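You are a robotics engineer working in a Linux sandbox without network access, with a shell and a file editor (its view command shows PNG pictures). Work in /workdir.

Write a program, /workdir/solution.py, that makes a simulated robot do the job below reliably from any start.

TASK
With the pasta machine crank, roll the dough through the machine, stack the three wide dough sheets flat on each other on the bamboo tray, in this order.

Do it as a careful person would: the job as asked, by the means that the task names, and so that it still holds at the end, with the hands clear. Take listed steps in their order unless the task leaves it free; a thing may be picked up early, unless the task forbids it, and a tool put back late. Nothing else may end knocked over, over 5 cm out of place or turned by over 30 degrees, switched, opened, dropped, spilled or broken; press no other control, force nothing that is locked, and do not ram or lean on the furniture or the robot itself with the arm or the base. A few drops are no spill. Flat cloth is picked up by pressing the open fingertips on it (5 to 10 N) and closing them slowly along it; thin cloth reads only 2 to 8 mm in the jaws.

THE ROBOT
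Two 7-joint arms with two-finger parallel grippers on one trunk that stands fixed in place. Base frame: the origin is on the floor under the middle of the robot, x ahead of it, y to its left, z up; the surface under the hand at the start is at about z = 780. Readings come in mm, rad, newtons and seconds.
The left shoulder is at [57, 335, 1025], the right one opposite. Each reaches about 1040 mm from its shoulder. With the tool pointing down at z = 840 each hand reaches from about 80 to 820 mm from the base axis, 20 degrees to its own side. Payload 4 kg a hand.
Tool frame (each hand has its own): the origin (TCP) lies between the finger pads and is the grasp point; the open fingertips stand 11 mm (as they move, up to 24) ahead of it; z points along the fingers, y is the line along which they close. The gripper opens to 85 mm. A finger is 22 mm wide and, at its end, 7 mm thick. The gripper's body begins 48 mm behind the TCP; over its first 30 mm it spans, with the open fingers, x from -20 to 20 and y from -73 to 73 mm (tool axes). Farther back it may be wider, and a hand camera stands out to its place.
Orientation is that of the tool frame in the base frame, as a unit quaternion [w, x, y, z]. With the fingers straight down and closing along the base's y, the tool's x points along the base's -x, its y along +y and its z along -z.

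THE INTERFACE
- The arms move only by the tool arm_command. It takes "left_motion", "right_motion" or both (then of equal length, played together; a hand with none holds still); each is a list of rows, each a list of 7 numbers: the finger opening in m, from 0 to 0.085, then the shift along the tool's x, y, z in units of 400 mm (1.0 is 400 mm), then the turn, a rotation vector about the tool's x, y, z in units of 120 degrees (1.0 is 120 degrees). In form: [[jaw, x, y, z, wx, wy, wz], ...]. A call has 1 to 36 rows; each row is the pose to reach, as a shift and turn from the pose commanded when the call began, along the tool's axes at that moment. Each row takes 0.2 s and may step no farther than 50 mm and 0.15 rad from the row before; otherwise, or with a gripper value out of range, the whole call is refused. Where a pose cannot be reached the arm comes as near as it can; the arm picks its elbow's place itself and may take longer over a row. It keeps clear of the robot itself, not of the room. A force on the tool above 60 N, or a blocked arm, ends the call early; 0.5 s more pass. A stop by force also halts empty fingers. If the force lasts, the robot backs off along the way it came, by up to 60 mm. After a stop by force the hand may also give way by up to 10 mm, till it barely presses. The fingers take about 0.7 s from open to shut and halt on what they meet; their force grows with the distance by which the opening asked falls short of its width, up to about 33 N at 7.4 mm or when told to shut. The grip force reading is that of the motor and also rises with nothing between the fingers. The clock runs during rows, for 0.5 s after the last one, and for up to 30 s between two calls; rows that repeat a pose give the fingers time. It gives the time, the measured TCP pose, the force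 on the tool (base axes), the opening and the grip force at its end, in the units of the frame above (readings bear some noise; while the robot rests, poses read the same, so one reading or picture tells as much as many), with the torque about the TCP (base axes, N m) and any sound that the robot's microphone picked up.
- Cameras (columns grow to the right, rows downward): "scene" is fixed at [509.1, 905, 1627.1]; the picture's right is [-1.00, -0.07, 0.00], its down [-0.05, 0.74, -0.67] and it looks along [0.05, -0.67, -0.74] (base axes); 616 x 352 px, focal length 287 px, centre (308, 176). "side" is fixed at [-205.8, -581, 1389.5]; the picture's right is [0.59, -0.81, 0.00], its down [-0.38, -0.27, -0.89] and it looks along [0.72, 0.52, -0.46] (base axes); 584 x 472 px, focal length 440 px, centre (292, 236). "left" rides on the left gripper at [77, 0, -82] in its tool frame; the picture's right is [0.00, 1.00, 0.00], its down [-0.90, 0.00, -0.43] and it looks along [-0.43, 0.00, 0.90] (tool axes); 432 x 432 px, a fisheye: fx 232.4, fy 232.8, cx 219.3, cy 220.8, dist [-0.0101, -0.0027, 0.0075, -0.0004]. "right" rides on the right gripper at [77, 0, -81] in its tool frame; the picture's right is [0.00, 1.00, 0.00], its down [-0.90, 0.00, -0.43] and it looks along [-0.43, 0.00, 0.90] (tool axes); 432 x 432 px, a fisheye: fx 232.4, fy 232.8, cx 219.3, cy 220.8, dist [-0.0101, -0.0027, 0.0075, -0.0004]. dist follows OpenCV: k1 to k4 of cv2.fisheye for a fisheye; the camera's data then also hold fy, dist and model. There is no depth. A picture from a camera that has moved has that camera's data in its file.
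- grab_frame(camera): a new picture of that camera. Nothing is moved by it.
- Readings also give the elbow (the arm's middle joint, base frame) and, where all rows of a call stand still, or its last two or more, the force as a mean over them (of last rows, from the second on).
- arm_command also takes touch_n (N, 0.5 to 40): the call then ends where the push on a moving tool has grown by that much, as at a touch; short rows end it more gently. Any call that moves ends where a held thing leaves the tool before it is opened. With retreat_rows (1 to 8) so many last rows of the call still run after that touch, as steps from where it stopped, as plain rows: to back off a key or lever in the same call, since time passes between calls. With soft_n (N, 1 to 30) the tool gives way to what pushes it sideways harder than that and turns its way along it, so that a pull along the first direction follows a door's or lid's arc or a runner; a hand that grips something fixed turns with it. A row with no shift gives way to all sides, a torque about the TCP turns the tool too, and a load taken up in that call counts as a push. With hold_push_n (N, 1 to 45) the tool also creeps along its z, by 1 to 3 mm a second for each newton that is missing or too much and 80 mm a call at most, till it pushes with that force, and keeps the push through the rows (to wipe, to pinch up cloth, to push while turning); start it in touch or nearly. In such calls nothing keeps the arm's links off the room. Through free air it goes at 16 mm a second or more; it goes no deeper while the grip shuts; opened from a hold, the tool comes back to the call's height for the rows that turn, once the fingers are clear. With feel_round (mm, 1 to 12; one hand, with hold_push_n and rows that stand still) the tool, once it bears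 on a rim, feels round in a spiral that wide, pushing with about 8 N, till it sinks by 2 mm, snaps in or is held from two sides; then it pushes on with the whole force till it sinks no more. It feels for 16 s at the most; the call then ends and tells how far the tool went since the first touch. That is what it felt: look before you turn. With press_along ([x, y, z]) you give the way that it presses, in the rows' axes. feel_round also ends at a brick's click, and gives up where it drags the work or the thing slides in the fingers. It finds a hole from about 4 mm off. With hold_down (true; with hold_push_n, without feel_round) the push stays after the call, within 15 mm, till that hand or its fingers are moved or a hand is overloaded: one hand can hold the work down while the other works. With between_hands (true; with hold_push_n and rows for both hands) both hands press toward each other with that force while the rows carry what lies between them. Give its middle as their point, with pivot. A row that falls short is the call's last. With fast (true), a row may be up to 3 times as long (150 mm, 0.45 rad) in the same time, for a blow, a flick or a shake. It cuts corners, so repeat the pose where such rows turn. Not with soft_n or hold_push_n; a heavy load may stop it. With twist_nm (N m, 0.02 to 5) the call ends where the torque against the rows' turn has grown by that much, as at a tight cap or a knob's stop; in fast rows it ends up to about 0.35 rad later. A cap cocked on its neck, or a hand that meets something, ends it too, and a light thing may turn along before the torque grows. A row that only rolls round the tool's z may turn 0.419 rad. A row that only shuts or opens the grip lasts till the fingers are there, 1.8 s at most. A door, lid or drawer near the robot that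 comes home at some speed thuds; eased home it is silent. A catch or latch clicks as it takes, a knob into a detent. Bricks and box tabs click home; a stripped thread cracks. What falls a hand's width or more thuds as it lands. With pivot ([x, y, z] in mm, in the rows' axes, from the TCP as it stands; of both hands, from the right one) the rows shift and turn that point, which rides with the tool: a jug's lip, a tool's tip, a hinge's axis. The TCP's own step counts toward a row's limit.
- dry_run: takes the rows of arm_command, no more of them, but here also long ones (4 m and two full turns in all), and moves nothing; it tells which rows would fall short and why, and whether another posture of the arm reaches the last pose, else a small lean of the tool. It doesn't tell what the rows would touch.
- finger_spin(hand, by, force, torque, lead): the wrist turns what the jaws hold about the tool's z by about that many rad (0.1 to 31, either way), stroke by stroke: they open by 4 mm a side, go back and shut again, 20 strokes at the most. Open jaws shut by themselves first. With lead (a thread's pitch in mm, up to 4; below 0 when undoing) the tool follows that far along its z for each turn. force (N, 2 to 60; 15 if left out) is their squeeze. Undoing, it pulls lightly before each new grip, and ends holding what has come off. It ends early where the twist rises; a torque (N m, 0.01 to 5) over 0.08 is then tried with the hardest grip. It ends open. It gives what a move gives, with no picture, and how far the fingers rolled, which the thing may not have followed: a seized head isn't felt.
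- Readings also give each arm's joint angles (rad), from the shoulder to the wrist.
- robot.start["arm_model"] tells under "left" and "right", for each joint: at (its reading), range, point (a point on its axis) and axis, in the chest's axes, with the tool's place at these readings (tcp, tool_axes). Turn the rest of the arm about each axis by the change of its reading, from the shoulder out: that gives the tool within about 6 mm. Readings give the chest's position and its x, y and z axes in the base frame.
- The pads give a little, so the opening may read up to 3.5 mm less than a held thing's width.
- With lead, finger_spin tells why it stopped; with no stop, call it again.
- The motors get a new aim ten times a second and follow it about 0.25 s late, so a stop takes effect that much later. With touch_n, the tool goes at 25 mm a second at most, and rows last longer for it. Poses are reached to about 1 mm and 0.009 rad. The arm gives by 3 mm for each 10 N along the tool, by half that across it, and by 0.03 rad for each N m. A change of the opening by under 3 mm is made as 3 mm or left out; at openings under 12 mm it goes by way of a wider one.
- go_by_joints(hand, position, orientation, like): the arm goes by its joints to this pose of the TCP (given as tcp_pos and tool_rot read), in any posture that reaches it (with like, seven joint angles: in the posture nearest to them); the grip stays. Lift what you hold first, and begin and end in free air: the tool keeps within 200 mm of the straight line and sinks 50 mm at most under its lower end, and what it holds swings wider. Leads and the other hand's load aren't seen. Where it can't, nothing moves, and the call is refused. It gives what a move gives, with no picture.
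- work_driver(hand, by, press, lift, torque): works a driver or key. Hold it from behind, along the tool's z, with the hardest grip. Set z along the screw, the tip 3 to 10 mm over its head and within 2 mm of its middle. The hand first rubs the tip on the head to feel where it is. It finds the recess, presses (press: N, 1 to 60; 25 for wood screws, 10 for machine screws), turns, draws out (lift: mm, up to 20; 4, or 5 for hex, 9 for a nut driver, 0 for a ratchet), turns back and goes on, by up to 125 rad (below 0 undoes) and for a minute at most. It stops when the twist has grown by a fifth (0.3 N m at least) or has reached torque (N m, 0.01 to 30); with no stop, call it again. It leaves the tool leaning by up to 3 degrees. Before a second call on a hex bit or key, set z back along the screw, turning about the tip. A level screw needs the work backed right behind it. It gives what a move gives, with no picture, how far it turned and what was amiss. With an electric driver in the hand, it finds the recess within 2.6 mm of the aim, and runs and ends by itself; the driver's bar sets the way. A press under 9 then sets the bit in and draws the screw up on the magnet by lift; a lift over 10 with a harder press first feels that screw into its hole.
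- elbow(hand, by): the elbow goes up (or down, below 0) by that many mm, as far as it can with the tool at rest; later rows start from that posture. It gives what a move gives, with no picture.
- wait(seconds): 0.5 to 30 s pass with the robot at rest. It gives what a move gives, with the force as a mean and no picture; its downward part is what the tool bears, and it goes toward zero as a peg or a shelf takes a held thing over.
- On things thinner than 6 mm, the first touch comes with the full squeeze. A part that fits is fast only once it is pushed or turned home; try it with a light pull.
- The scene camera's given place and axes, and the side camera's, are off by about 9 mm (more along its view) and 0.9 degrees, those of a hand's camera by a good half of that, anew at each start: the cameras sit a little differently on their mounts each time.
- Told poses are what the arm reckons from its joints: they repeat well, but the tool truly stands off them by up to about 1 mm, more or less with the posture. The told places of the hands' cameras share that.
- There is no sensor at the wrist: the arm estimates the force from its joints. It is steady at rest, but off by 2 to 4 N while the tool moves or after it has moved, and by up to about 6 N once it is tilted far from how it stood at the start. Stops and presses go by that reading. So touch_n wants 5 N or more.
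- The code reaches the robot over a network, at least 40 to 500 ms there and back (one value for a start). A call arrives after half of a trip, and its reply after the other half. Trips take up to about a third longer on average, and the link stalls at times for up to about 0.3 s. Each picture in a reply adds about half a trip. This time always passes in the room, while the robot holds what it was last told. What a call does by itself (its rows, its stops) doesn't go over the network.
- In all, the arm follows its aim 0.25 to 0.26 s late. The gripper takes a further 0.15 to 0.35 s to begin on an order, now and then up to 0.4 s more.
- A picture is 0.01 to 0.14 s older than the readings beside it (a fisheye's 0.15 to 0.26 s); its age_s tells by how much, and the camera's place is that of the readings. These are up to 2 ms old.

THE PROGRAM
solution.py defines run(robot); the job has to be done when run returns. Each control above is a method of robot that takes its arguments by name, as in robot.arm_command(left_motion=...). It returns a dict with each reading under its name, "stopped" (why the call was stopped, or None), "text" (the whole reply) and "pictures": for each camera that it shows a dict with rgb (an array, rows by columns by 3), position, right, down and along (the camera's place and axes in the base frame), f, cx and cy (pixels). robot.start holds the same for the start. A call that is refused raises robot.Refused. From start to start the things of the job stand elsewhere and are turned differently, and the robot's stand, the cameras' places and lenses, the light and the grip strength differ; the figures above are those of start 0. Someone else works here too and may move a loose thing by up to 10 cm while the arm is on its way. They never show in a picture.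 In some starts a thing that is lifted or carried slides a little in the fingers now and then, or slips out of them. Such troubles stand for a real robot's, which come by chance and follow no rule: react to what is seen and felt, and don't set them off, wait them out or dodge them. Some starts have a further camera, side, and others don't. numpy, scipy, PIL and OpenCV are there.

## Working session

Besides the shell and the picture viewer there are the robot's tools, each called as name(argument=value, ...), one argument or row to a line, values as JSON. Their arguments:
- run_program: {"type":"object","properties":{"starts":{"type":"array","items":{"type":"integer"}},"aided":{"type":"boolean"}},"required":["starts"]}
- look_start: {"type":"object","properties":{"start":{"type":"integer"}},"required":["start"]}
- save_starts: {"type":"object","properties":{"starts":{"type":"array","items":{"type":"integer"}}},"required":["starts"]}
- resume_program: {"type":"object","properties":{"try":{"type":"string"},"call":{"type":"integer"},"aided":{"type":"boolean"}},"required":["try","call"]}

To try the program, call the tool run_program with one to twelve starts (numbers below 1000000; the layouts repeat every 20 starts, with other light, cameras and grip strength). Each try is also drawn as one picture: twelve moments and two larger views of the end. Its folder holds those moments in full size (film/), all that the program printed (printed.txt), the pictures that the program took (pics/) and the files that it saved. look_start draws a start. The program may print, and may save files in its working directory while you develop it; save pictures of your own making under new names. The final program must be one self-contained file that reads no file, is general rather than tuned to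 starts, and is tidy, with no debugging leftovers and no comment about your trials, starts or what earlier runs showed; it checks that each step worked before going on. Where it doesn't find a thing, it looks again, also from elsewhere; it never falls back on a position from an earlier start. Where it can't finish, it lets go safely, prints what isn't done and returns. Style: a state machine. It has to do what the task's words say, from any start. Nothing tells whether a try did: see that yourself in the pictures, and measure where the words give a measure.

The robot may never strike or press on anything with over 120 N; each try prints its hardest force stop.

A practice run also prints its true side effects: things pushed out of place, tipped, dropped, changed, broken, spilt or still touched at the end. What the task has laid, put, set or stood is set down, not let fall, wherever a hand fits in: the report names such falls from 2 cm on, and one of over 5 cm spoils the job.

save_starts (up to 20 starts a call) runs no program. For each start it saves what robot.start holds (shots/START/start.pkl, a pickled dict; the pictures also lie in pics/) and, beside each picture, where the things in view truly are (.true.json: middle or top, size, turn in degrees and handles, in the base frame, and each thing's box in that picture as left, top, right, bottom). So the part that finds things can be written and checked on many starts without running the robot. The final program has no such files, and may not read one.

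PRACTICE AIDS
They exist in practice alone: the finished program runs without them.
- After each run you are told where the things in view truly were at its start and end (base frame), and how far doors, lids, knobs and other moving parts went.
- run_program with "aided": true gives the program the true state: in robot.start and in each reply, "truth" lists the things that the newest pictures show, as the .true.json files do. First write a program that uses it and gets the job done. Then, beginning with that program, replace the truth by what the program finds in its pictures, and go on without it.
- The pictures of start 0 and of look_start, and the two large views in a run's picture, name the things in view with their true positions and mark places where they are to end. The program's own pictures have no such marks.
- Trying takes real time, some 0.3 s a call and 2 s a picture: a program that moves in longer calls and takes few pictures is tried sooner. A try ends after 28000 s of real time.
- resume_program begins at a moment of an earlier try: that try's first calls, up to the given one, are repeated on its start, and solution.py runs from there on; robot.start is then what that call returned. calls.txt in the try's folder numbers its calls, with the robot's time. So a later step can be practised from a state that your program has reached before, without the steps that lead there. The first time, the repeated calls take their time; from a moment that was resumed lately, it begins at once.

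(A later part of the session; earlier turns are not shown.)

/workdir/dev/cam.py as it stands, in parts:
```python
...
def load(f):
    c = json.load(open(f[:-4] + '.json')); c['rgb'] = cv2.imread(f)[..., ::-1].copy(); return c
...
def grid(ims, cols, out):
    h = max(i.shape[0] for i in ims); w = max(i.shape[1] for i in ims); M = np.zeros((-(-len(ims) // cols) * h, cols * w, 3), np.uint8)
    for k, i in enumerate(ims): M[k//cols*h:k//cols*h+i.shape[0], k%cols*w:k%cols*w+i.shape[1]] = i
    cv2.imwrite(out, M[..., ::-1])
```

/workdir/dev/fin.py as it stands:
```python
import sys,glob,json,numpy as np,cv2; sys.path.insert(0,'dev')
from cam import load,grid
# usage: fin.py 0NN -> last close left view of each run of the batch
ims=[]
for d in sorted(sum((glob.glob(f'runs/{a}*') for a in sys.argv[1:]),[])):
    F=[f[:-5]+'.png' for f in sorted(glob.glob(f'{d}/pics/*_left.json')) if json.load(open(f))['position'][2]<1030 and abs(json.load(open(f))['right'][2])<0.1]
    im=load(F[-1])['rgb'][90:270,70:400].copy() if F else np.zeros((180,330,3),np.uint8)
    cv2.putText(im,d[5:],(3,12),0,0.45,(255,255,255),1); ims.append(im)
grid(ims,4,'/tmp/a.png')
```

run_program(
  starts=[112,113,114,115,116,117,118,119,120,121,122,123],
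)

```text
start 112: the program ran to its end; ended at 438 s after 185 calls; force stops 0; side effects: none; picture: runs/038_start112/film.png
truly, at the start (base frame, mm): pasta machine crank middle [503.0, -495.0, 871.0], turned to -0.0 degrees (shut 0.0, open 360.0); flattened dough piece middle [532.0, -547.0, 901.0]; dough sheet middle [804.0, -276.0, 782.0]; dough sheet middle [740.0, -286.0, 782.0]; dough sheet middle [676.0, -285.0, 782.0]; bamboo tray middle [695.0, 449.0, 796.0], turned -97.0 degrees; dough lump middle [616.0, 74.0, 827.0]; floury dough bowl middle [608.0, 58.0, 827.0], turned -90.0 degrees; purple spatula middle [522.0, -296.0, 784.0], turned -151.0 degrees; plain roller middle [566.0, -548.0, 880.0], turned to -0.0 degrees (shut 0.0, open 360.0); left wide noodle roller middle [563.0, -600.0, 887.0], turned to 0.0 degrees (shut 0.0, open 360.0); thickness dial middle [668.0, -536.0, 880.0], turned to 45.0 degrees (shut 0.0, open 270.0); dough ball middle [797.0, 105.0, 797.0]; right wide noodle roller middle [562.0, -617.0, 887.0], turned to 0.0 degrees (shut 0.0, open 360.0); rested dough strip middle [804.0, 294.0, 791.0], its own corners [[724.0, 322.0, 791.0], [720.0, 294.0, 791.0], [884.0, 267.0, 790.0], [888.0, 296.0, 791.0]], 100% lying open; left fine noodle roller middle [561.0, -635.0, 887.0], turned to 0.0 degrees (shut 0.0, open 360.0)
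truly, at the end (base frame, mm): pasta machine crank middle [503.0, -495.0, 871.0], turned to 720.4 degrees (shut 0.0, open 360.0); flattened dough piece middle [541.0, -461.0, 789.0]; dough sheet middle [805.0, -276.0, 782.0]; dough sheet middle [569.0, 401.0, 796.0]; dough sheet middle [575.0, 418.0, 792.0]; bamboo tray middle [695.0, 449.0, 796.0], turned -97.0 degrees; purple spatula middle [522.0, -296.0, 784.0], turned -151.0 degrees; thickness dial middle [668.0, -536.0, 880.0], turned to 45.0 degrees (shut 0.0, open 270.0); plain roller middle [566.0, -548.0, 880.0], turned to 720.4 degrees (shut 0.0, open 360.0); pepper packet middle [813.0, -526.0, 820.0]; dough ball middle [864.0, -93.0, 795.0]; baking powder lid middle [750.0, -585.0, 884.0], turned 100.0 degrees; baking powder tub middle [750.0, -585.0, 835.0], turned 100.0 degrees; left wide noodle roller middle [563.0, -600.0, 887.0], turned to 0.0 degrees (shut 0.0, open 360.0); dough ball middle [862.0, -39.0, 795.0]; dough ball middle [910.0, -85.0, 795.0]
truly, parts that move: pasta machine crank turns from 0 (shut) to 360 (open) degrees: -0 at the start, -0 to 720.7 on the way, 720.4 at the end; plain roller turns from 0 (shut) to 360 (open) degrees: -0 at the start, -0 to 720.7 on the way, 720.4 at the end; left wide noodle roller turns from 0 (shut) to 360 (open) degrees: 0 at the start, 0 to 0 on the way, 0 at the end; thickness dial turns from 0 (shut) to 270 (open) degrees: 45 at the start, 44.9 to 45 on the way, 45 at the end; right wide noodle roller turns from 0 (shut) to 360 (open) degrees: 0 at the start, 0 to 0 on the way, 0 at the end; left fine noodle roller turns from 0 (shut) to 360 (open) degrees: 0 at the start, 0 to 0 on the way, 0 at the end; right fine noodle roller turns from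 0 (shut) to 360 (open) degrees: 0 at the start, 0 to 0 on the way, 0 at the end
The dough is rolled and the sheets are stacked.

start 113: the program ran to its end; ended at 550 s after 253 calls; force stops 0; side effects: none; picture: runs/038_start113/film.png
truly, at the start (base frame, mm): pasta machine crank middle [503.0, -495.0, 871.0], turned to -0.0 degrees (shut 0.0, open 360.0); flattened dough piece middle [532.0, -547.0, 901.0]; dough sheet middle [804.0, -276.0, 782.0]; dough sheet middle [740.0, -286.0, 782.0]; dough sheet middle [676.0, -285.0, 782.0]; bamboo tray middle [705.0, 461.0, 796.0], turned -91.0 degrees; purple spatula middle [522.0, -296.0, 784.0], turned -151.0 degrees; dough lump middle [616.0, 74.0, 827.0]; floury dough bowl middle [608.0, 58.0, 827.0], turned -90.0 degrees; plain roller middle [566.0, -548.0, 880.0], turned to -0.0 degrees (shut 0.0, open 360.0); thickness dial middle [668.0, -536.0, 880.0], turned to 45.0 degrees (shut 0.0, open 270.0); dough ball middle [797.0, 105.0, 797.0]; left wide noodle roller middle [563.0, -600.0, 887.0], turned to 0.0 degrees (shut 0.0, open 360.0); dough ball middle [811.0, 57.0, 797.0]; right wide noodle roller middle [562.0, -617.0, 887.0], turned to 0.0 degrees (shut 0.0, open 360.0); rested dough strip middle [829.0, 318.0, 791.0], its own corners [[747.0, 337.0, 791.0], [746.0, 308.0, 791.0], [911.0, 299.0, 790.0], [912.0, 328.0, 791.0]], 100% lying open
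truly, at the end (base frame, mm): pasta machine crank middle [503.0, -495.0, 871.0], turned to 1800.2 degrees (shut 0.0, open 360.0); flattened dough piece middle [541.0, -462.0, 789.0]; dough sheet middle [593.0, 417.0, 799.0]; dough sheet middle [590.0, 406.0, 795.0]; dough sheet middle [594.0, 410.0, 792.0]; bamboo tray middle [705.0, 461.0, 796.0], turned -91.0 degrees; thickness dial middle [668.0, -536.0, 880.0], turned to 45.0 degrees (shut 0.0, open 270.0); pepper packet middle [813.0, -526.0, 820.0]; purple spatula middle [522.0, -296.0, 784.0], turned -151.0 degrees; baking powder lid middle [750.0, -585.0, 884.0], turned 100.0 degrees; margarine lid middle [865.0, -563.0, 866.0], turned -65.0 degrees; dough ball middle [864.0, -93.0, 795.0]; baking powder tub middle [750.0, -585.0, 835.0], turned 100.0 degrees; plain roller middle [566.0, -548.0, 880.0], turned to 1800.2 degrees (shut 0.0, open 360.0); margarine tub middle [865.0, -563.0, 826.0], turned -65.0 degrees; blue plastic basin middle [814.0, -586.0, 829.0], turned -90.0 degrees
truly, parts that move: pasta machine crank turns from 0 (shut) to 360 (open) degrees: -0 at the start, -0 to 1800.2 on the way, 1800.2 at the end; plain roller turns from 0 (shut) to 360 (open) degrees: -0 at the start, -0 to 1800.2 on the way, 1800.2 at the end; thickness dial turns from 0 (shut) to 270 (open) degrees: 45 at the start, 44.9 to 45 on the way, 45 at the end; left wide noodle roller turns from 0 (shut) to 360 (open) degrees: 0 at the start, 0 to 0 on the way, 0 at the end; right wide noodle roller turns from 0 (shut) to 360 (open) degrees: 0 at the start, 0 to 0 on the way, 0 at the end; left fine noodle roller turns from 0 (shut) to 360 (open) degrees: 0 at the start, 0 to 0 on the way, 0 at the end; right fine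 noodle roller turns from 0 (shut) to 360 (open) degrees: 0 at the start, 0 to 0 on the way, 0 at the end
The dough is rolled and the sheets are stacked.

start 114: the program ran to its end; ended at 367 s after 165 calls; force stops 0; side effects: none; picture: runs/038_start114/film.png
truly, at the start (base frame, mm): pasta machine crank middle [503.0, -495.0, 871.0], turned to -0.0 degrees (shut 0.0, open 360.0); flattened dough piece middle [532.0, -547.0, 901.0]; dough sheet middle [804.0, -276.0, 782.0]; dough sheet middle [740.0, -286.0, 782.0]; dough sheet middle [676.0, -285.0, 782.0]; bamboo tray middle [684.0, 471.0, 796.0], turned -92.0 degrees; purple spatula middle [522.0, -296.0, 784.0], turned -151.0 degrees; dough lump middle [616.0, 74.0, 827.0]; floury dough bowl middle [608.0, 58.0, 827.0], turned -90.0 degrees; plain roller middle [566.0, -548.0, 880.0], turned to -0.0 degrees (shut 0.0, open 360.0); thickness dial middle [668.0, -536.0, 880.0], turned to 45.0 degrees (shut 0.0, open 270.0); left wide noodle roller middle [563.0, -600.0, 887.0], turned to 0.0 degrees (shut 0.0, open 360.0); right wide noodle roller middle [562.0, -617.0, 887.0], turned to 0.0 degrees (shut 0.0, open 360.0); left fine noodle roller middle [561.0, -635.0, 887.0], turned to 0.0 degrees (shut 0.0, open 360.0)
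truly, at the end (base frame, mm): pasta machine crank middle [503.0, -495.0, 871.0], turned to 720.5 degrees (shut 0.0, open 360.0); flattened dough piece middle [541.0, -462.0, 789.0]; dough sheet middle [564.0, 435.0, 799.0]; dough sheet middle [561.0, 422.0, 795.0]; dough sheet middle [562.0, 425.0, 792.0]; bamboo tray middle [684.0, 471.0, 796.0], turned -92.0 degrees; thickness dial middle [668.0, -536.0, 880.0], turned to 45.0 degrees (shut 0.0, open 270.0); pepper packet middle [813.0, -526.0, 820.0]; purple spatula middle [522.0, -296.0, 784.0], turned -151.0 degrees; baking powder lid middle [750.0, -585.0, 884.0], turned 100.0 degrees; margarine lid middle [865.0, -563.0, 866.0], turned -65.0 degrees; baking powder tub middle [750.0, -585.0, 835.0], turned 100.0 degrees; dough ball middle [864.0, -93.0, 795.0]; plain roller middle [566.0, -548.0, 880.0], turned to 720.5 degrees (shut 0.0, open 360.0); margarine tub middle [865.0, -563.0, 826.0], turned -65.0 degrees; blue plastic basin middle [814.0, -586.0, 829.0], turned -90.0 degrees
truly, parts that move: pasta machine crank turns from 0 (shut) to 360 (open) degrees: -0 at the start, -0 to 720.5 on the way, 720.5 at the end; plain roller turns from 0 (shut) to 360 (open) degrees: -0 at the start, -0 to 720.5 on the way, 720.5 at the end; thickness dial turns from 0 (shut) to 270 (open) degrees: 45 at the start, 44.9 to 45 on the way, 45 at the end; left wide noodle roller turns from 0 (shut) to 360 (open) degrees: 0 at the start, 0 to 0 on the way, 0 at the end; right wide noodle roller turns from 0 (shut) to 360 (open) degrees: 0 at the start, 0 to 0 on the way, 0 at the end; left fine noodle roller turns from 0 (shut) to 360 (open) degrees: 0 at the start, 0 to 0 on the way, 0 at the end; right fine noodle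 roller turns from 0 (shut) to 360 (open) degrees: 0 at the start, 0 to 0 on the way, 0 at the end
The dough is rolled and the sheets are stacked.

start 115: the program ran to its end; ended at 372 s after 158 calls; force stops 0; side effects: none; picture: runs/038_start115/film.png
truly, at the start (base frame, mm): pasta machine crank middle [503.0, -495.0, 871.0], turned to -0.0 degrees (shut 0.0, open 360.0); flattened dough piece middle [532.0, -547.0, 901.0]; dough sheet middle [804.0, -276.0, 782.0]; dough sheet middle [740.0, -286.0, 782.0]; dough sheet middle [676.0, -285.0, 782.0]; bamboo tray middle [723.0, 479.0, 796.0], turned -90.0 degrees; purple spatula middle [522.0, -296.0, 784.0], turned -151.0 degrees; dough lump middle [616.0, 74.0, 827.0]; floury dough bowl middle [608.0, 58.0, 827.0], turned -90.0 degrees; plain roller middle [566.0, -548.0, 880.0], turned to -0.0 degrees (shut 0.0, open 360.0); thickness dial middle [668.0, -536.0, 880.0], turned to 45.0 degrees (shut 0.0, open 270.0); left wide noodle roller middle [563.0, -600.0, 887.0], turned to 0.0 degrees (shut 0.0, open 360.0); right wide noodle roller middle [562.0, -617.0, 887.0], turned to 0.0 degrees (shut 0.0, open 360.0); left fine noodle roller middle [561.0, -635.0, 887.0], turned to 0.0 degrees (shut 0.0, open 360.0); right fine noodle roller middle [560.0, -652.0, 887.0], turned to 0.0 degrees (shut 0.0, open 360.0)
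truly, at the end (base frame, mm): pasta machine crank middle [503.0, -495.0, 871.0], turned to 719.5 degrees (shut 0.0, open 360.0); flattened dough piece middle [541.0, -462.0, 789.0]; dough sheet middle [595.0, 429.0, 798.0]; dough sheet middle [589.0, 415.0, 795.0]; dough sheet middle [594.0, 421.0, 792.0]; bamboo tray middle [723.0, 479.0, 796.0], turned -90.0 degrees; thickness dial middle [668.0, -536.0, 880.0], turned to 45.0 degrees (shut 0.0, open 270.0); pepper packet middle [813.0, -526.0, 820.0]; dried celery packet middle [771.0, -532.0, 807.0]; purple spatula middle [522.0, -296.0, 784.0], turned -151.0 degrees; baking powder lid middle [750.0, -585.0, 884.0], turned 100.0 degrees; margarine lid middle [865.0, -563.0, 866.0], turned -65.0 degrees; dough ball middle [864.0, -93.0, 795.0]; baking powder tub middle [750.0, -585.0, 835.0], turned 100.0 degrees; plain roller middle [566.0, -548.0, 880.0], turned to 719.5 degrees (shut 0.0, open 360.0); margarine tub middle [865.0, -563.0, 826.0], turned -65.0 degrees
truly, parts that move: pasta machine crank turns from 0 (shut) to 360 (open) degrees: -0 at the start, -0 to 719.5 on the way, 719.5 at the end; plain roller turns from 0 (shut) to 360 (open) degrees: -0 at the start, -0 to 719.5 on the way, 719.5 at the end; thickness dial turns from 0 (shut) to 270 (open) degrees: 45 at the start, 44.9 to 45 on the way, 45 at the end; left wide noodle roller turns from 0 (shut) to 360 (open) degrees: 0 at the start, 0 to 0 on the way, 0 at the end; right wide noodle roller turns from 0 (shut) to 360 (open) degrees: 0 at the start, 0 to 0 on the way, 0 at the end; left fine noodle roller turns from 0 (shut) to 360 (open) degrees: 0 at the start, 0 to 0 on the way, 0 at the end; right fine noodle roller turns from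 0 (shut) to 360 (open) degrees: 0 at the start, 0 to 0 on the way, 0 at the end
The dough is rolled and the sheets are stacked.

start 116: the program ran to its end; ended at 340 s after 158 calls; force stops 0; side effects: none; picture: runs/038_start116/film.png
truly, at the start (base frame, mm): pasta machine crank middle [503.0, -495.0, 871.0], turned to -0.0 degrees (shut 0.0, open 360.0); flattened dough piece middle [532.0, -547.0, 901.0]; dough sheet middle [804.0, -276.0, 782.0]; dough sheet middle [740.0, -286.0, 782.0]; dough sheet middle [676.0, -285.0, 782.0]; bamboo tray middle [662.0, 468.0, 796.0], turned -88.0 degrees; purple spatula middle [522.0, -296.0, 784.0], turned -151.0 degrees; dough lump middle [616.0, 74.0, 827.0]; floury dough bowl middle [608.0, 58.0, 827.0], turned -90.0 degrees; plain roller middle [566.0, -548.0, 880.0], turned to -0.0 degrees (shut 0.0, open 360.0); thickness dial middle [668.0, -536.0, 880.0], turned to 45.0 degrees (shut 0.0, open 270.0); right wide noodle roller middle [562.0, -617.0, 887.0], turned to 0.0 degrees (shut 0.0, open 360.0); left fine noodle roller middle [561.0, -635.0, 887.0], turned to 0.0 degrees (shut 0.0, open 360.0)
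truly, at the end (base frame, mm): pasta machine crank middle [503.0, -495.0, 871.0], turned to 719.4 degrees (shut 0.0, open 360.0); flattened dough piece middle [541.0, -461.0, 789.0]; dough sheet middle [570.0, 429.0, 799.0]; dough sheet middle [563.0, 415.0, 795.0]; dough sheet middle [557.0, 413.0, 792.0]; bamboo tray middle [662.0, 468.0, 796.0], turned -88.0 degrees; thickness dial middle [668.0, -536.0, 880.0], turned to 45.0 degrees (shut 0.0, open 270.0); purple spatula middle [522.0, -296.0, 784.0], turned -151.0 degrees; pepper packet middle [813.0, -526.0, 820.0]; dried celery packet middle [771.0, -532.0, 807.0]; baking powder lid middle [750.0, -585.0, 884.0], turned 100.0 degrees; dough ball middle [864.0, -93.0, 795.0]; margarine lid middle [865.0, -563.0, 866.0], turned -65.0 degrees; baking powder tub middle [750.0, -585.0, 835.0], turned 100.0 degrees; plain roller middle [566.0, -548.0, 880.0], turned to 719.4 degrees (shut 0.0, open 360.0); margarine tub middle [865.0, -563.0, 826.0], turned -65.0 degrees
truly, parts that move: pasta machine crank turns from 0 (shut) to 360 (open) degrees: -0 at the start, -0 to 719.4 on the way, 719.4 at the end; plain roller turns from 0 (shut) to 360 (open) degrees: -0 at the start, -0 to 719.4 on the way, 719.4 at the end; thickness dial turns from 0 (shut) to 270 (open) degrees: 45 at the start, 44.9 to 45 on the way, 45 at the end; right wide noodle roller turns from 0 (shut) to 360 (open) degrees: 0 at the start, 0 to 0 on the way, 0 at the end; left fine noodle roller turns from 0 (shut) to 360 (open) degrees: 0 at the start, 0 to 0 on the way, 0 at the end; right fine noodle roller turns from 0 (shut) to 360 (open) degrees: 0 at the start, 0 to 0 on the way, 0 at the end; left wide noodle roller turns from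 0 (shut) to 360 (open) degrees: 0 at the start, 0 to 0 on the way, 0 at the end
The dough is rolled and the sheets are stacked.

start 117: the program ran to its end; ended at 371 s after 174 calls; force stops 0; side effects: none; picture: runs/038_start117/film.png
truly, at the start (base frame, mm): pasta machine crank middle [503.0, -495.0, 871.0], turned to -0.0 degrees (shut 0.0, open 360.0); flattened dough piece middle [532.0, -547.0, 901.0]; dough sheet middle [804.0, -276.0, 782.0]; dough sheet middle [740.0, -286.0, 782.0]; dough sheet middle [676.0, -285.0, 782.0]; bamboo tray middle [705.0, 456.0, 796.0], turned -95.0 degrees; dough lump middle [616.0, 74.0, 827.0]; floury dough bowl middle [608.0, 58.0, 827.0], turned -90.0 degrees; purple spatula middle [522.0, -296.0, 784.0], turned -151.0 degrees; plain roller middle [566.0, -548.0, 880.0], turned to -0.0 degrees (shut 0.0, open 360.0)
truly, at the end (base frame, mm): pasta machine crank middle [503.0, -495.0, 871.0], turned to 719.5 degrees (shut 0.0, open 360.0); flattened dough piece middle [541.0, -462.0, 789.0]; dough sheet middle [580.0, 426.0, 799.0]; dough sheet middle [576.0, 418.0, 796.0]; dough sheet middle [586.0, 427.0, 792.0]; bamboo tray middle [705.0, 456.0, 796.0], turned -95.0 degrees; thickness dial middle [668.0, -536.0, 880.0], turned to 45.0 degrees (shut 0.0, open 270.0); pepper packet middle [813.0, -526.0, 820.0]; purple spatula middle [522.0, -296.0, 784.0], turned -151.0 degrees; baking powder lid middle [750.0, -585.0, 884.0], turned 100.0 degrees; margarine lid middle [865.0, -563.0, 866.0], turned -65.0 degrees; dough ball middle [864.0, -93.0, 795.0]; baking powder tub middle [750.0, -585.0, 835.0], turned 100.0 degrees; margarine tub middle [865.0, -563.0, 826.0],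 turned -65.0 degrees; plain roller middle [566.0, -548.0, 880.0], turned to 719.5 degrees (shut 0.0, open 360.0); blue plastic basin middle [814.0, -586.0, 829.0], turned -90.0 degrees
truly, parts that move: pasta machine crank turns from 0 (shut) to 360 (open) degrees: -0 at the start, -0 to 719.5 on the way, 719.5 at the end; plain roller turns from 0 (shut) to 360 (open) degrees: -0 at the start, -0 to 719.5 on the way, 719.5 at the end; right wide noodle roller turns from 0 (shut) to 360 (open) degrees: 0 at the start, 0 to 0 on the way, 0 at the end; left fine noodle roller turns from 0 (shut) to 360 (open) degrees: 0 at the start, 0 to 0 on the way, 0 at the end; right fine noodle roller turns from 0 (shut) to 360 (open) degrees: 0 at the start, 0 to 0 on the way, 0 at the end; thickness dial turns from 0 (shut) to 270 (open) degrees: 45 at the start, 44.9 to 45 on the way, 45 at the end; left wide noodle roller turns from 0 (shut) to 360 (open) degrees: 0 at the start, 0 to 0 on the way, 0 at the end
The dough is rolled and the sheets are stacked.

start 118: the program ran to its end; ended at 343 s after 158 calls; force stops 0; side effects: none; picture: runs/038_start118/film.png
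truly, at the start (base frame, mm): pasta machine crank middle [503.0, -595.0, 871.0], turned to -0.0 degrees (shut 0.0, open 360.0); flattened dough piece middle [532.0, -647.0, 901.0]; dough sheet middle [804.0, -376.0, 782.0]; dough sheet middle [740.0, -385.0, 782.0]; dough sheet middle [676.0, -385.0, 782.0]; bamboo tray middle [680.0, 353.0, 796.0], turned -87.0 degrees; purple spatula middle [522.0, -396.0, 784.0], turned -151.0 degrees; dough lump middle [616.0, -26.0, 827.0]; floury dough bowl middle [608.0, -42.0, 827.0], turned -90.0 degrees; plain roller middle [566.0, -648.0, 880.0], turned to -0.0 degrees (shut 0.0, open 360.0); left wide noodle roller middle [563.0, -699.0, 887.0], turned to 0.0 degrees (shut 0.0, open 360.0); thickness dial middle [668.0, -636.0, 880.0], turned to 45.0 degrees (shut 0.0, open 270.0); right wide noodle roller middle [562.0, -716.0, 887.0], turned to 0.0 degrees (shut 0.0, open 360.0); left fine noodle roller middle [561.0, -735.0, 887.0], turned to 0.0 degrees (shut 0.0, open 360.0); right fine noodle roller middle [560.0, -752.0, 887.0], turned to 0.0 degrees (shut 0.0, open 360.0); baking powder lid middle [750.0, -685.0, 884.0], turned 100.0 degrees
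truly, at the end (base frame, mm): pasta machine crank middle [503.0, -595.0, 871.0], turned to 720.2 degrees (shut 0.0, open 360.0); flattened dough piece middle [541.0, -561.0, 789.0]; dough sheet middle [597.0, 328.0, 798.0]; dough sheet middle [589.0, 317.0, 795.0]; dough sheet middle [584.0, 313.0, 792.0]; bamboo tray middle [680.0, 353.0, 796.0], turned -87.0 degrees; thickness dial middle [668.0, -636.0, 880.0], turned to 45.0 degrees (shut 0.0, open 270.0); pepper packet middle [813.0, -626.0, 820.0]; purple spatula middle [522.0, -396.0, 784.0], turned -151.0 degrees; baking powder lid middle [750.0, -685.0, 884.0], turned 100.0 degrees; dough ball middle [864.0, -193.0, 795.0]; margarine lid middle [865.0, -662.0, 866.0], turned -65.0 degrees; baking powder tub middle [750.0, -685.0, 835.0], turned 100.0 degrees; plain roller middle [566.0, -648.0, 880.0], turned to 720.2 degrees (shut 0.0, open 360.0); margarine tub middle [865.0, -662.0, 826.0], turned -65.0 degrees; dough ball middle [910.0, -185.0, 795.0]
truly, parts that move: pasta machine crank turns from 0 (shut) to 360 (open) degrees: -0 at the start, -0 to 720.2 on the way, 720.2 at the end; plain roller turns from 0 (shut) to 360 (open) degrees: -0 at the start, -0 to 720.2 on the way, 720.2 at the end; left wide noodle roller turns from 0 (shut) to 360 (open) degrees: 0 at the start, 0 to 0 on the way, 0 at the end; thickness dial turns from 0 (shut) to 270 (open) degrees: 45 at the start, 44.9 to 45 on the way, 45 at the end; right wide noodle roller turns from 0 (shut) to 360 (open) degrees: 0 at the start, 0 to 0 on the way, 0 at the end; left fine noodle roller turns from 0 (shut) to 360 (open) degrees: 0 at the start, 0 to 0 on the way, 0 at the end; right fine noodle roller turns from 0 (shut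) to 360 (open) degrees: 0 at the start, 0 to 0 on the way, 0 at the end
The dough is rolled and the sheets are stacked.

start 119: the program ran to its end; ended at 353 s after 163 calls; force stops 0; side effects: none; picture: runs/038_start119/film.png
truly, at the start (base frame, mm): pasta machine crank middle [503.0, -495.0, 871.0], turned to -0.0 degrees (shut 0.0, open 360.0); flattened dough piece middle [532.0, -547.0, 901.0]; dough sheet middle [804.0, -276.0, 782.0]; dough sheet middle [740.0, -286.0, 782.0]; dough sheet middle [676.0, -285.0, 782.0]; bamboo tray middle [712.0, 433.0, 796.0], turned -86.0 degrees; purple spatula middle [522.0, -296.0, 784.0], turned -151.0 degrees; plain roller middle [566.0, -548.0, 880.0], turned to -0.0 degrees (shut 0.0, open 360.0); floury dough bowl middle [608.0, 58.0, 827.0], turned -90.0 degrees; dough lump middle [616.0, 74.0, 827.0]; thickness dial middle [668.0, -536.0, 880.0], turned to 45.0 degrees (shut 0.0, open 270.0); left wide noodle roller middle [563.0, -600.0, 887.0], turned to 0.0 degrees (shut 0.0, open 360.0); right wide noodle roller middle [562.0, -617.0, 887.0], turned to 0.0 degrees (shut 0.0, open 360.0); left fine noodle roller middle [561.0, -635.0, 887.0], turned to 0.0 degrees (shut 0.0, open 360.0)
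truly, at the end (base frame, mm): pasta machine crank middle [503.0, -495.0, 871.0], turned to 719.9 degrees (shut 0.0, open 360.0); flattened dough piece middle [541.0, -462.0, 789.0]; dough sheet middle [634.0, 391.0, 798.0]; dough sheet middle [628.0, 381.0, 795.0]; dough sheet middle [633.0, 389.0, 792.0]; bamboo tray middle [712.0, 433.0, 796.0], turned -86.0 degrees; thickness dial middle [668.0, -536.0, 880.0], turned to 45.0 degrees (shut 0.0, open 270.0); pepper packet middle [813.0, -526.0, 820.0]; purple spatula middle [522.0, -296.0, 784.0], turned -151.0 degrees; baking powder lid middle [750.0, -585.0, 884.0], turned 100.0 degrees; margarine lid middle [865.0, -563.0, 866.0], turned -65.0 degrees; baking powder tub middle [750.0, -585.0, 835.0], turned 100.0 degrees; dough ball middle [864.0, -93.0, 795.0]; plain roller middle [566.0, -548.0, 880.0], turned to 719.9 degrees (shut 0.0, open 360.0); margarine tub middle [865.0, -563.0, 826.0], turned -65.0 degrees; blue plastic basin middle [814.0, -586.0, 829.0], turned -90.0 degrees
truly, parts that move: pasta machine crank turns from 0 (shut) to 360 (open) degrees: -0 at the start, -0 to 719.9 on the way, 719.9 at the end; plain roller turns from 0 (shut) to 360 (open) degrees: -0 at the start, -0 to 719.9 on the way, 719.9 at the end; thickness dial turns from 0 (shut) to 270 (open) degrees: 45 at the start, 44.9 to 45 on the way, 45 at the end; left wide noodle roller turns from 0 (shut) to 360 (open) degrees: 0 at the start, 0 to 0 on the way, 0 at the end; right wide noodle roller turns from 0 (shut) to 360 (open) degrees: 0 at the start, 0 to 0 on the way, 0 at the end; left fine noodle roller turns from 0 (shut) to 360 (open) degrees: 0 at the start, 0 to 0 on the way, 0 at the end; right fine noodle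 roller turns from 0 (shut) to 360 (open) degrees: 0 at the start, 0 to 0 on the way, 0 at the end
The dough is rolled and the sheets are stacked.

start 120: the program ran to its end; ended at 339 s after 158 calls; force stops 0; side effects: none; picture: runs/038_start120/film.png
truly, at the start (base frame, mm): pasta machine crank middle [503.0, -495.0, 871.0], turned to -0.0 degrees (shut 0.0, open 360.0); flattened dough piece middle [532.0, -547.0, 901.0]; dough sheet middle [804.0, -276.0, 782.0]; dough sheet middle [740.0, -285.0, 782.0]; dough sheet middle [676.0, -285.0, 782.0]; bamboo tray middle [717.0, 457.0, 796.0], turned -88.0 degrees; dough lump middle [616.0, 74.0, 827.0]; floury dough bowl middle [608.0, 58.0, 827.0], turned -90.0 degrees; purple spatula middle [522.0, -296.0, 784.0], turned -151.0 degrees; plain roller middle [566.0, -548.0, 880.0], turned to -0.0 degrees (shut 0.0, open 360.0)
truly, at the end (base frame, mm): pasta machine crank middle [503.0, -495.0, 871.0], turned to 720.0 degrees (shut 0.0, open 360.0); flattened dough piece middle [541.0, -463.0, 789.0]; dough sheet middle [620.0, 408.0, 798.0]; dough sheet middle [610.0, 393.0, 795.0]; dough sheet middle [617.0, 403.0, 792.0]; bamboo tray middle [717.0, 457.0, 796.0], turned -88.0 degrees; thickness dial middle [668.0, -536.0, 880.0], turned to 45.0 degrees (shut 0.0, open 270.0); pepper packet middle [813.0, -526.0, 820.0]; purple spatula middle [522.0, -296.0, 784.0], turned -151.0 degrees; baking powder lid middle [750.0, -585.0, 884.0], turned 100.0 degrees; margarine lid middle [865.0, -562.0, 866.0], turned -65.0 degrees; baking powder tub middle [750.0, -585.0, 835.0], turned 100.0 degrees; dough ball middle [864.0, -93.0, 795.0]; plain roller middle [566.0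, -548.0, 880.0], turned to 720.0 degrees (shut 0.0, open 360.0); margarine tub middle [865.0, -562.0, 826.0], turned -65.0 degrees; blue plastic basin middle [814.0, -586.0, 829.0], turned -90.0 degrees
truly, parts that move: pasta machine crank turns from 0 (shut) to 360 (open) degrees: -0 at the start, -0 to 720 on the way, 720 at the end; plain roller turns from 0 (shut) to 360 (open) degrees: -0 at the start, -0 to 720 on the way, 720 at the end; left wide noodle roller turns from 0 (shut) to 360 (open) degrees: 0 at the start, 0 to 0 on the way, 0 at the end; right wide noodle roller turns from 0 (shut) to 360 (open) degrees: 0 at the start, 0 to 0 on the way, 0 at the end; left fine noodle roller turns from 0 (shut) to 360 (open) degrees: 0 at the start, 0 to 0 on the way, 0 at the end; right fine noodle roller turns from 0 (shut) to 360 (open) degrees: 0 at the start, 0 to 0 on the way, 0 at the end; thickness dial turns from 0 (shut) to 270 (open) degrees: 45 at the start, 44.9 to 45 on the way, 45 at the end
The dough is rolled and the sheets are stacked.

start 121: the program ran to its end; ended at 343 s after 158 calls; force stops 0; side effects: none; picture: runs/038_start121/film.png
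truly, at the start (base frame, mm): pasta machine crank middle [503.0, -495.0, 871.0], turned to -0.0 degrees (shut 0.0, open 360.0); flattened dough piece middle [532.0, -547.0, 901.0]; dough sheet middle [804.0, -276.0, 782.0]; dough sheet middle [740.0, -286.0, 782.0]; dough sheet middle [676.0, -285.0, 782.0]; bamboo tray middle [636.0, 440.0, 796.0], turned -83.0 degrees; dough lump middle [616.0, 74.0, 827.0]; floury dough bowl middle [608.0, 58.0, 827.0], turned -90.0 degrees; purple spatula middle [522.0, -296.0, 784.0], turned -151.0 degrees; plain roller middle [566.0, -548.0, 880.0], turned to -0.0 degrees (shut 0.0, open 360.0); dough ball middle [797.0, 105.0, 797.0]; rested dough strip middle [778.0, 315.0, 791.0], its own corners [[694.0, 323.0, 791.0], [697.0, 295.0, 791.0], [862.0, 308.0, 790.0], [860.0, 337.0, 791.0]], 100% lying open; dough ball middle [811.0, 57.0, 797.0]; thickness dial middle [668.0, -536.0, 880.0], turned to 45.0 degrees (shut 0.0, open 270.0); left wide noodle roller middle [563.0, -600.0, 887.0], turned to 0.0 degrees (shut 0.0, open 360.0); rested dough strip middle [785.0, 354.0, 791.0], its own corners [[709.0, 359.0, 791.0], [713.0, 333.0, 790.0], [860.0, 350.0, 790.0], [857.0, 376.0, 790.0]], 100% lying open
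truly, at the end (base frame, mm): pasta machine crank middle [503.0, -495.0, 871.0], turned to 719.4 degrees (shut 0.0, open 360.0); flattened dough piece middle [541.0, -461.0, 789.0]; dough sheet middle [553.0, 406.0, 798.0]; dough sheet middle [550.0, 396.0, 795.0]; dough sheet middle [557.0, 403.0, 792.0]; bamboo tray middle [636.0, 440.0, 796.0], turned -83.0 degrees; thickness dial middle [668.0, -536.0, 880.0], turned to 45.0 degrees (shut 0.0, open 270.0); pepper packet middle [813.0, -526.0, 820.0]; purple spatula middle [522.0, -296.0, 784.0], turned -151.0 degrees; baking powder lid middle [750.0, -585.0, 884.0], turned 100.0 degrees; margarine lid middle [865.0, -563.0, 866.0], turned -65.0 degrees; dough ball middle [864.0, -93.0, 795.0]; baking powder tub middle [750.0, -585.0, 835.0], turned 100.0 degrees; plain roller middle [566.0, -548.0, 880.0], turned to 719.4 degrees (shut 0.0, open 360.0); margarine tub middle [865.0, -563.0, 826.0], turned -65.0 degrees; blue plastic basin middle [814.0, -586.0, 829.0], turned -90.0 degrees
truly, parts that move: pasta machine crank turns from 0 (shut) to 360 (open) degrees: -0 at the start, -0 to 719.4 on the way, 719.4 at the end; plain roller turns from 0 (shut) to 360 (open) degrees: -0 at the start, -0 to 719.4 on the way, 719.4 at the end; thickness dial turns from 0 (shut) to 270 (open) degrees: 45 at the start, 44.9 to 45 on the way, 45 at the end; left wide noodle roller turns from 0 (shut) to 360 (open) degrees: 0 at the start, 0 to 0 on the way, 0 at the end; right wide noodle roller turns from 0 (shut) to 360 (open) degrees: 0 at the start, 0 to 0 on the way, 0 at the end; left fine noodle roller turns from 0 (shut) to 360 (open) degrees: 0 at the start, 0 to 0 on the way, 0 at the end; right fine noodle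 roller turns from 0 (shut) to 360 (open) degrees: 0 at the start, 0 to 0 on the way, 0 at the end
The dough is rolled and the sheets are stacked.

start 122: the program ran to its end; ended at 425 s after 207 calls; force stops 0; side effects: none; picture: runs/038_start122/film.png
truly, at the start (base frame, mm): pasta machine crank middle [503.0, -495.0, 871.0], turned to -0.0 degrees (shut 0.0, open 360.0); flattened dough piece middle [532.0, -547.0, 901.0]; dough sheet middle [804.0, -276.0, 782.0]; dough sheet middle [740.0, -286.0, 782.0]; dough sheet middle [676.0, -285.0, 782.0]; bamboo tray middle [645.0, 463.0, 796.0], turned -94.0 degrees; dough lump middle [616.0, 74.0, 827.0]; floury dough bowl middle [608.0, 58.0, 827.0], turned -90.0 degrees; purple spatula middle [522.0, -296.0, 784.0], turned -151.0 degrees; plain roller middle [566.0, -548.0, 880.0], turned to -0.0 degrees (shut 0.0, open 360.0); thickness dial middle [668.0, -536.0, 880.0], turned to 45.0 degrees (shut 0.0, open 270.0); right wide noodle roller middle [562.0, -617.0, 887.0], turned to 0.0 degrees (shut 0.0, open 360.0); left fine noodle roller middle [561.0, -635.0, 887.0], turned to 0.0 degrees (shut 0.0, open 360.0); right fine noodle roller middle [560.0, -652.0, 887.0], turned to 0.0 degrees (shut 0.0, open 360.0); dough ball middle [797.0, 105.0, 797.0]; dough ball middle [811.0, 57.0, 797.0]
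truly, at the end (base frame, mm): pasta machine crank middle [503.0, -495.0, 872.0], turned to 720.8 degrees (shut 0.0, open 360.0); flattened dough piece middle [542.0, -461.0, 789.0]; dough sheet middle [547.0, 443.0, 798.0]; dough sheet middle [531.0, 430.0, 796.0]; dough sheet middle [547.0, 434.0, 792.0]; bamboo tray middle [645.0, 463.0, 796.0], turned -94.0 degrees; thickness dial middle [668.0, -536.0, 880.0], turned to 45.0 degrees (shut 0.0, open 270.0); pepper packet middle [813.0, -526.0, 820.0]; dried celery packet middle [771.0, -532.0, 807.0]; purple spatula middle [522.0, -296.0, 784.0], turned -151.0 degrees; baking powder lid middle [750.0, -585.0, 884.0], turned 100.0 degrees; margarine lid middle [865.0, -563.0, 866.0], turned -65.0 degrees; dough ball middle [864.0, -93.0, 795.0]; baking powder tub middle [750.0, -585.0, 835.0], turned 100.0 degrees; plain roller middle [566.0, -548.0, 880.0], turned to 720.8 degrees (shut 0.0, open 360.0); margarine tub middle [865.0, -563.0, 826.0], turned -65.0 degrees
truly, parts that move: pasta machine crank turns from 0 (shut) to 360 (open) degrees: -0 at the start, -0 to 720.8 on the way, 720.8 at the end; plain roller turns from 0 (shut) to 360 (open) degrees: -0 at the start, -0 to 720.8 on the way, 720.8 at the end; thickness dial turns from 0 (shut) to 270 (open) degrees: 45 at the start, 44.9 to 45 on the way, 45 at the end; right wide noodle roller turns from 0 (shut) to 360 (open) degrees: 0 at the start, 0 to 0 on the way, 0 at the end; left fine noodle roller turns from 0 (shut) to 360 (open) degrees: 0 at the start, 0 to 0 on the way, 0 at the end; right fine noodle roller turns from 0 (shut) to 360 (open) degrees: 0 at the start, 0 to 0 on the way, 0 at the end; left wide noodle roller turns from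 0 (shut) to 360 (open) degrees: 0 at the start, 0 to 0 on the way, 0 at the end
The dough is rolled and the sheets are stacked.

start 123: the program ran to its end; ended at 411 s after 160 calls; force stops 0; side effects: none; picture: runs/038_start123/film.png
truly, at the start (base frame, mm): pasta machine crank middle [503.0, -445.0, 871.0], turned to -0.0 degrees (shut 0.0, open 360.0); flattened dough piece middle [532.0, -497.0, 901.0]; dough sheet middle [804.0, -226.0, 782.0]; dough sheet middle [740.0, -235.0, 782.0]; dough sheet middle [676.0, -235.0, 782.0]; bamboo tray middle [727.0, 509.0, 796.0], turned -92.0 degrees; purple spatula middle [522.0, -246.0, 784.0], turned -151.0 degrees; dough lump middle [616.0, 124.0, 827.0]; floury dough bowl middle [608.0, 108.0, 827.0], turned -90.0 degrees; plain roller middle [566.0, -498.0, 880.0], turned to -0.0 degrees (shut 0.0, open 360.0); thickness dial middle [668.0, -486.0, 880.0], turned to 45.0 degrees (shut 0.0, open 270.0)
truly, at the end (base frame, mm): pasta machine crank middle [503.0, -445.0, 872.0], turned to 722.2 degrees (shut 0.0, open 360.0); flattened dough piece middle [542.0, -412.0, 789.0]; dough sheet middle [597.0, 462.0, 799.0]; dough sheet middle [593.0, 448.0, 795.0]; dough sheet middle [589.0, 446.0, 792.0]; bamboo tray middle [727.0, 509.0, 796.0], turned -92.0 degrees; thickness dial middle [668.0, -486.0, 880.0], turned to 45.0 degrees (shut 0.0, open 270.0); pepper packet middle [813.0, -476.0, 820.0]; purple spatula middle [522.0, -246.0, 784.0], turned -151.0 degrees; baking powder lid middle [750.0, -535.0, 884.0], turned 100.0 degrees; margarine lid middle [865.0, -512.0, 866.0], turned -65.0 degrees; dough ball middle [864.0, -43.0, 795.0]; baking powder tub middle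 [750.0, -535.0, 835.0], turned 100.0 degrees; plain roller middle [566.0, -498.0, 880.0], turned to 722.2 degrees (shut 0.0, open 360.0); margarine tub middle [865.0, -512.0, 826.0], turned -65.0 degrees; blue plastic basin middle [814.0, -536.0, 829.0], turned -90.0 degrees
truly, parts that move: pasta machine crank turns from 0 (shut) to 360 (open) degrees: -0 at the start, -0 to 722.2 on the way, 722.2 at the end; plain roller turns from 0 (shut) to 360 (open) degrees: -0 at the start, -0 to 722.2 on the way, 722.2 at the end; thickness dial turns from 0 (shut) to 270 (open) degrees: 45 at the start, 44.9 to 45 on the way, 45 at the end; left wide noodle roller turns from 0 (shut) to 360 (open) degrees: 0 at the start, 0 to 0 on the way, 0 at the end; right wide noodle roller turns from 0 (shut) to 360 (open) degrees: 0 at the start, 0 to 0 on the way, 0 at the end; left fine noodle roller turns from 0 (shut) to 360 (open) degrees: 0 at the start, 0 to 0 on the way, 0 at the end; right fine noodle roller turns from 0 (shut) to 360 (open) degrees: 0 at the start, 0 to 0 on the way, 0 at the end
The dough is rolled and the sheets are stacked.
```

View /workdir/runs/038_start112/film.png

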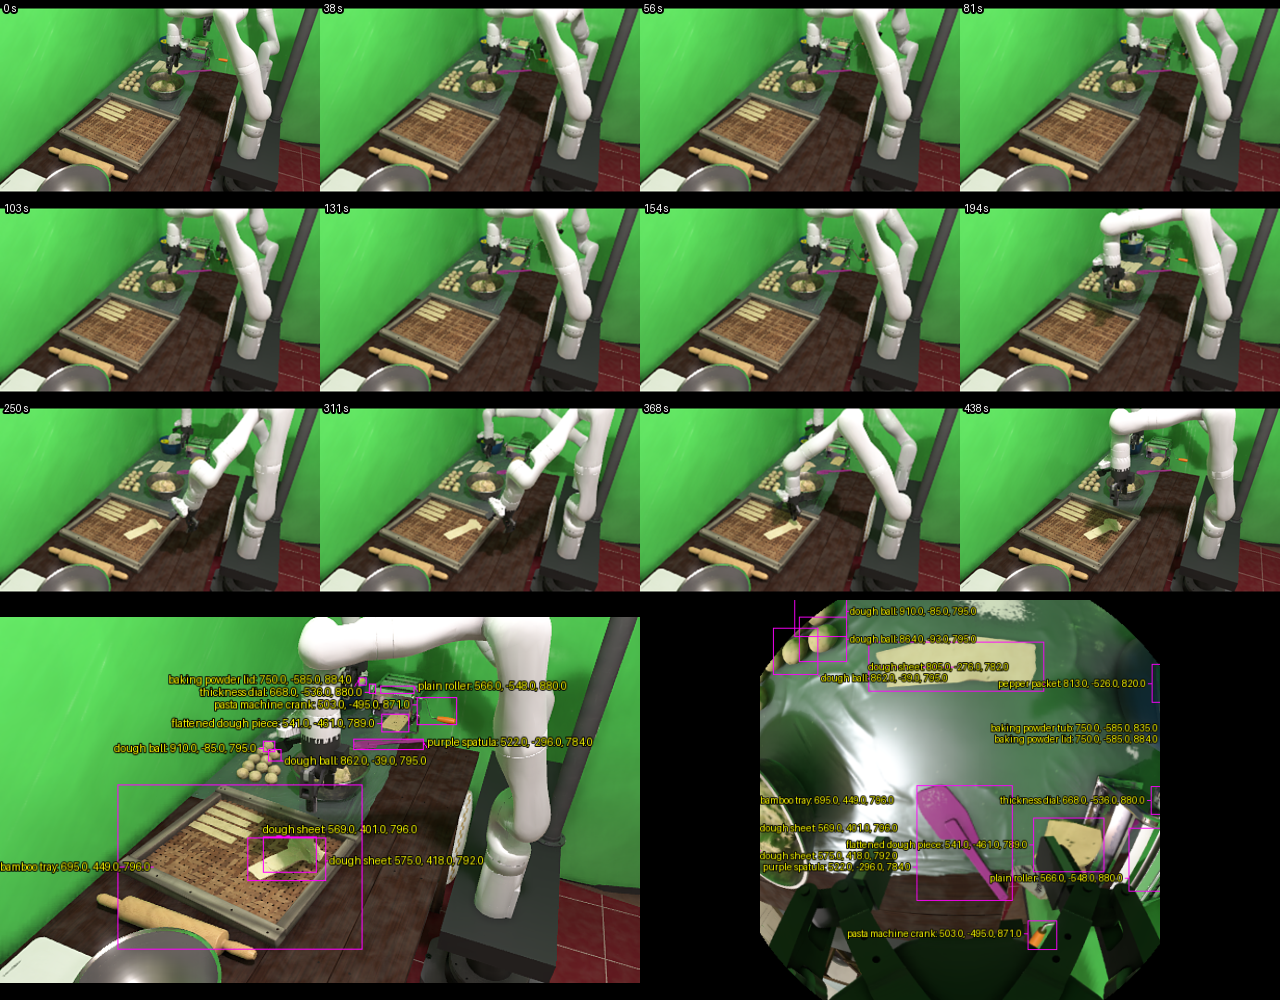

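```bash
cd /workdir; tail -52 runs/038_start112/calls.txt | cut -c1-200; ls runs/038_start112/pics/*.png | tail -22 | xargs -n1 basename | tr '\n' ' '; python3 dev/fin.py 038; cat dev/cam.py | head -40
```

```text
134 311.2 s arm_command
135 313.1 s arm_command
136 313.4 s grab_frame
137 316.1 s arm_command
138 318.5 s arm_command
139 326.7 s arm_command
140 327.1 s grab_frame
141 328.5 s arm_command
142 328.8 s grab_frame
143 330.0 s arm_command
144 331.3 s arm_command
145 332.9 s arm_command
146 336.0 s arm_command
147 342.8 s arm_command
148 346.7 s arm_command
149 348.1 s arm_command
150 350.9 s arm_command
151 351.3 s grab_frame
152 357.8 s arm_command
153 360.5 s arm_command
154 364.4 s arm_command
155 368.1 s arm_command
156 371.9 s arm_command
157 372.2 s grab_frame
158 374.2 s arm_command
159 374.5 s grab_frame
160 376.4 s arm_command
161 376.7 s grab_frame
162 378.8 s arm_command
163 380.1 s arm_command
164 382.2 s arm_command
165 386.1 s arm_command
166 387.4 s arm_command
167 387.7 s grab_frame
168 391.5 s arm_command
169 391.9 s grab_frame
170 393.7 s arm_command
171 395.0 s arm_command
172 396.6 s arm_command
173 399.6 s arm_command
174 405.9 s arm_command
175 409.7 s arm_command
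176 411.1 s arm_command
177 413.8 s arm_command
178 414.1 s grab_frame
179 420.5 s arm_command
180 423.4 s arm_command
181 427.2 s arm_command
182 430.8 s arm_command
183 434.7 s arm_command
184 434.9 s grab_frame
185 438.1 s arm_command
099_left.png 103_right.png 105_right.png 112_left.png 114_left.png 129_left.png 137_left.png 139_right.png 141_right.png 148_left.png 150_left.png 169_right.png 173_left.png 176_left.png 186_left.png 193_left.png 195_right.png 197_right.png 203_left.png 206_left.png 216_left.png 223_left.png import json, numpy as np, cv2
def load(f):
    c = json.load(open(f[:-4] + '.json')); c['rgb'] = cv2.imread(f)[..., ::-1].copy(); return c
def project(c, P):
    Q = (np.asarray(P, float) - c['position']) @ np.array([c['right'], c['down'], c['along']]).T
    if c.get('dist') is not None:
        r = np.hypot(Q[..., 0], Q[..., 1]) + 1e-9; th = np.arctan2(r, Q[..., 2]); k = c['dist']; s = th * (1 + k[0]*th**2 + k[1]*th**4 + k[2]*th**6 + k[3]*th**8) / r
    else: s = 1 / Q[..., 2]
    return np.stack([c['cx'] + c['f'] * s * Q[..., 0], c['cy'] + c.get('fy', c['f']) * s * Q[..., 1]], -1)
def ortho(c, x0, x1, y0, y1, z, s=1.0):
    x, y = np.meshgrid(np.arange(x1, x0, -s), np.arange(y1, y0, -s), indexing='ij')
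    uv = project(c, np.stack([x, y, 0 * x + z], -1)).astype('f4')
    return cv2.remap(c['rgb'], uv[..., 0], uv[..., 1], cv2.INTER_LINEAR)
def grid(ims, cols, out):
    h = max(i.shape[0] for i in ims); w = max(i.shape[1] for i in ims); M = np.zeros((-(-len(ims) // cols) * h, cols * w, 3), np.uint8)
    for k, i in enumerate(ims): M[k//cols*h:k//cols*h+i.shape[0], k%cols*w:k%cols*w+i.shape[1]] = i
    cv2.imwrite(out, M[..., ::-1])
```

View /tmp/a.png

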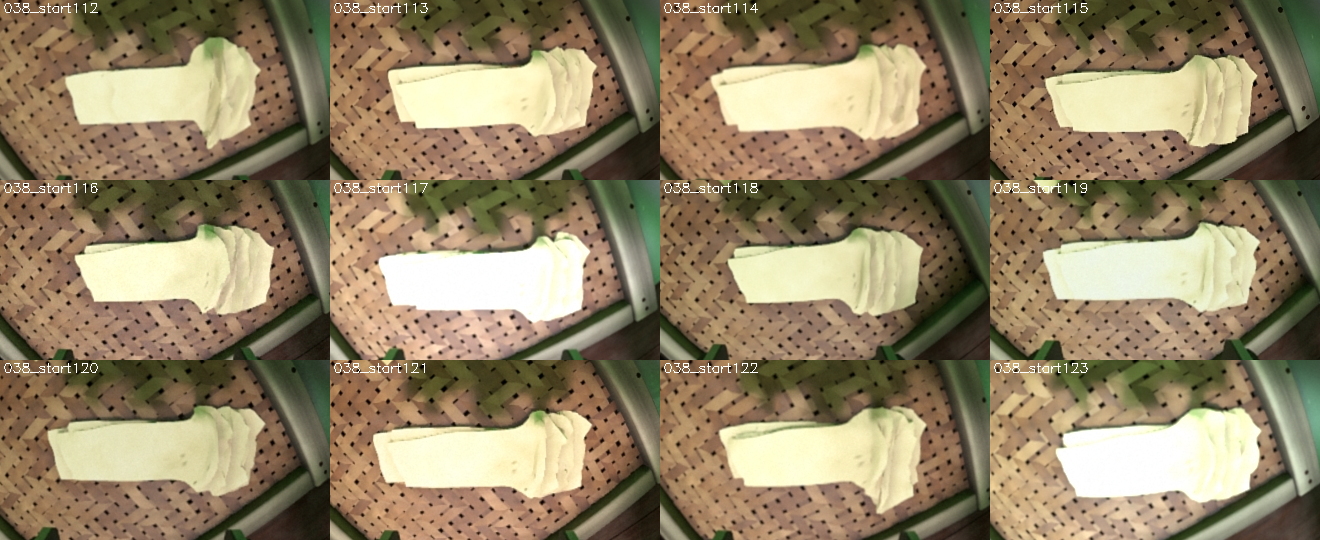

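```bash
cd /workdir && cat > dev/seq.py <<'EOF'
import sys,glob,numpy as np,cv2; sys.path.insert(0,'dev')
from cam import load,grid
# usage: seq.py RUN first last [scale] [cols]
d=sys.argv[1]; a,b=int(sys.argv[2]),int(sys.argv[3]); sc=float(sys.argv[4]) if len(sys.argv)>4 else 0.6; cols=int(sys.argv[5]) if len(sys.argv)>5 else 6
ims=[]
for f in sorted(glob.glob(f'runs/{d}/pics/*.png')):
    n=f.split('/')[-1]
    if a<=int(n.split('_')[0])<=b and ('left' in n or 'right' in n):
        im=cv2.resize(load(f)['rgb'],None,fx=sc,fy=sc,interpolation=cv2.INTER_AREA); cv2.putText(im,n[:-4],(3,12),0,0.45,(255,255,255),1); ims.append(im)
grid(ims,cols,'/tmp/a.png')
EOF
python3 dev/seq.py 038_start112 103 223 0.6 6; sed -n 84,134p runs/038_start112/calls.txt | awk '{printf "%s:%s%s ", $1,$2,($4=="grab_frame"?"G":"")}'; ls runs/038_start112
```

```text
84:207.7 85:208.9 86:209.2G 87:212.0 88:212.3G 89:214.0 90:215.9 91:217.2 92:218.7 93:220.1 94:221.6 95:223.1 96:226.2 97:234.1 98:238.1 99:239.6 100:243.0 101:243.4G 102:249.7 103:252.6 104:256.4 105:260.0 106:263.9 107:264.2G 108:266.0 109:266.4G 110:268.3 111:268.7G 112:270.6 113:271.8 114:273.4 115:277.4 116:279.4 117:279.7G 118:283.5 119:283.8G 120:285.4 121:287.6 122:289.4 123:291.4 124:294.2 125:295.4 126:297.3 127:298.7 128:300.6 129:302.3 130:303.5 131:305.3 132:307.8 133:309.4 134:311.2 calls.txt
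film
film.png
pics
printed.txt
solution.py
```

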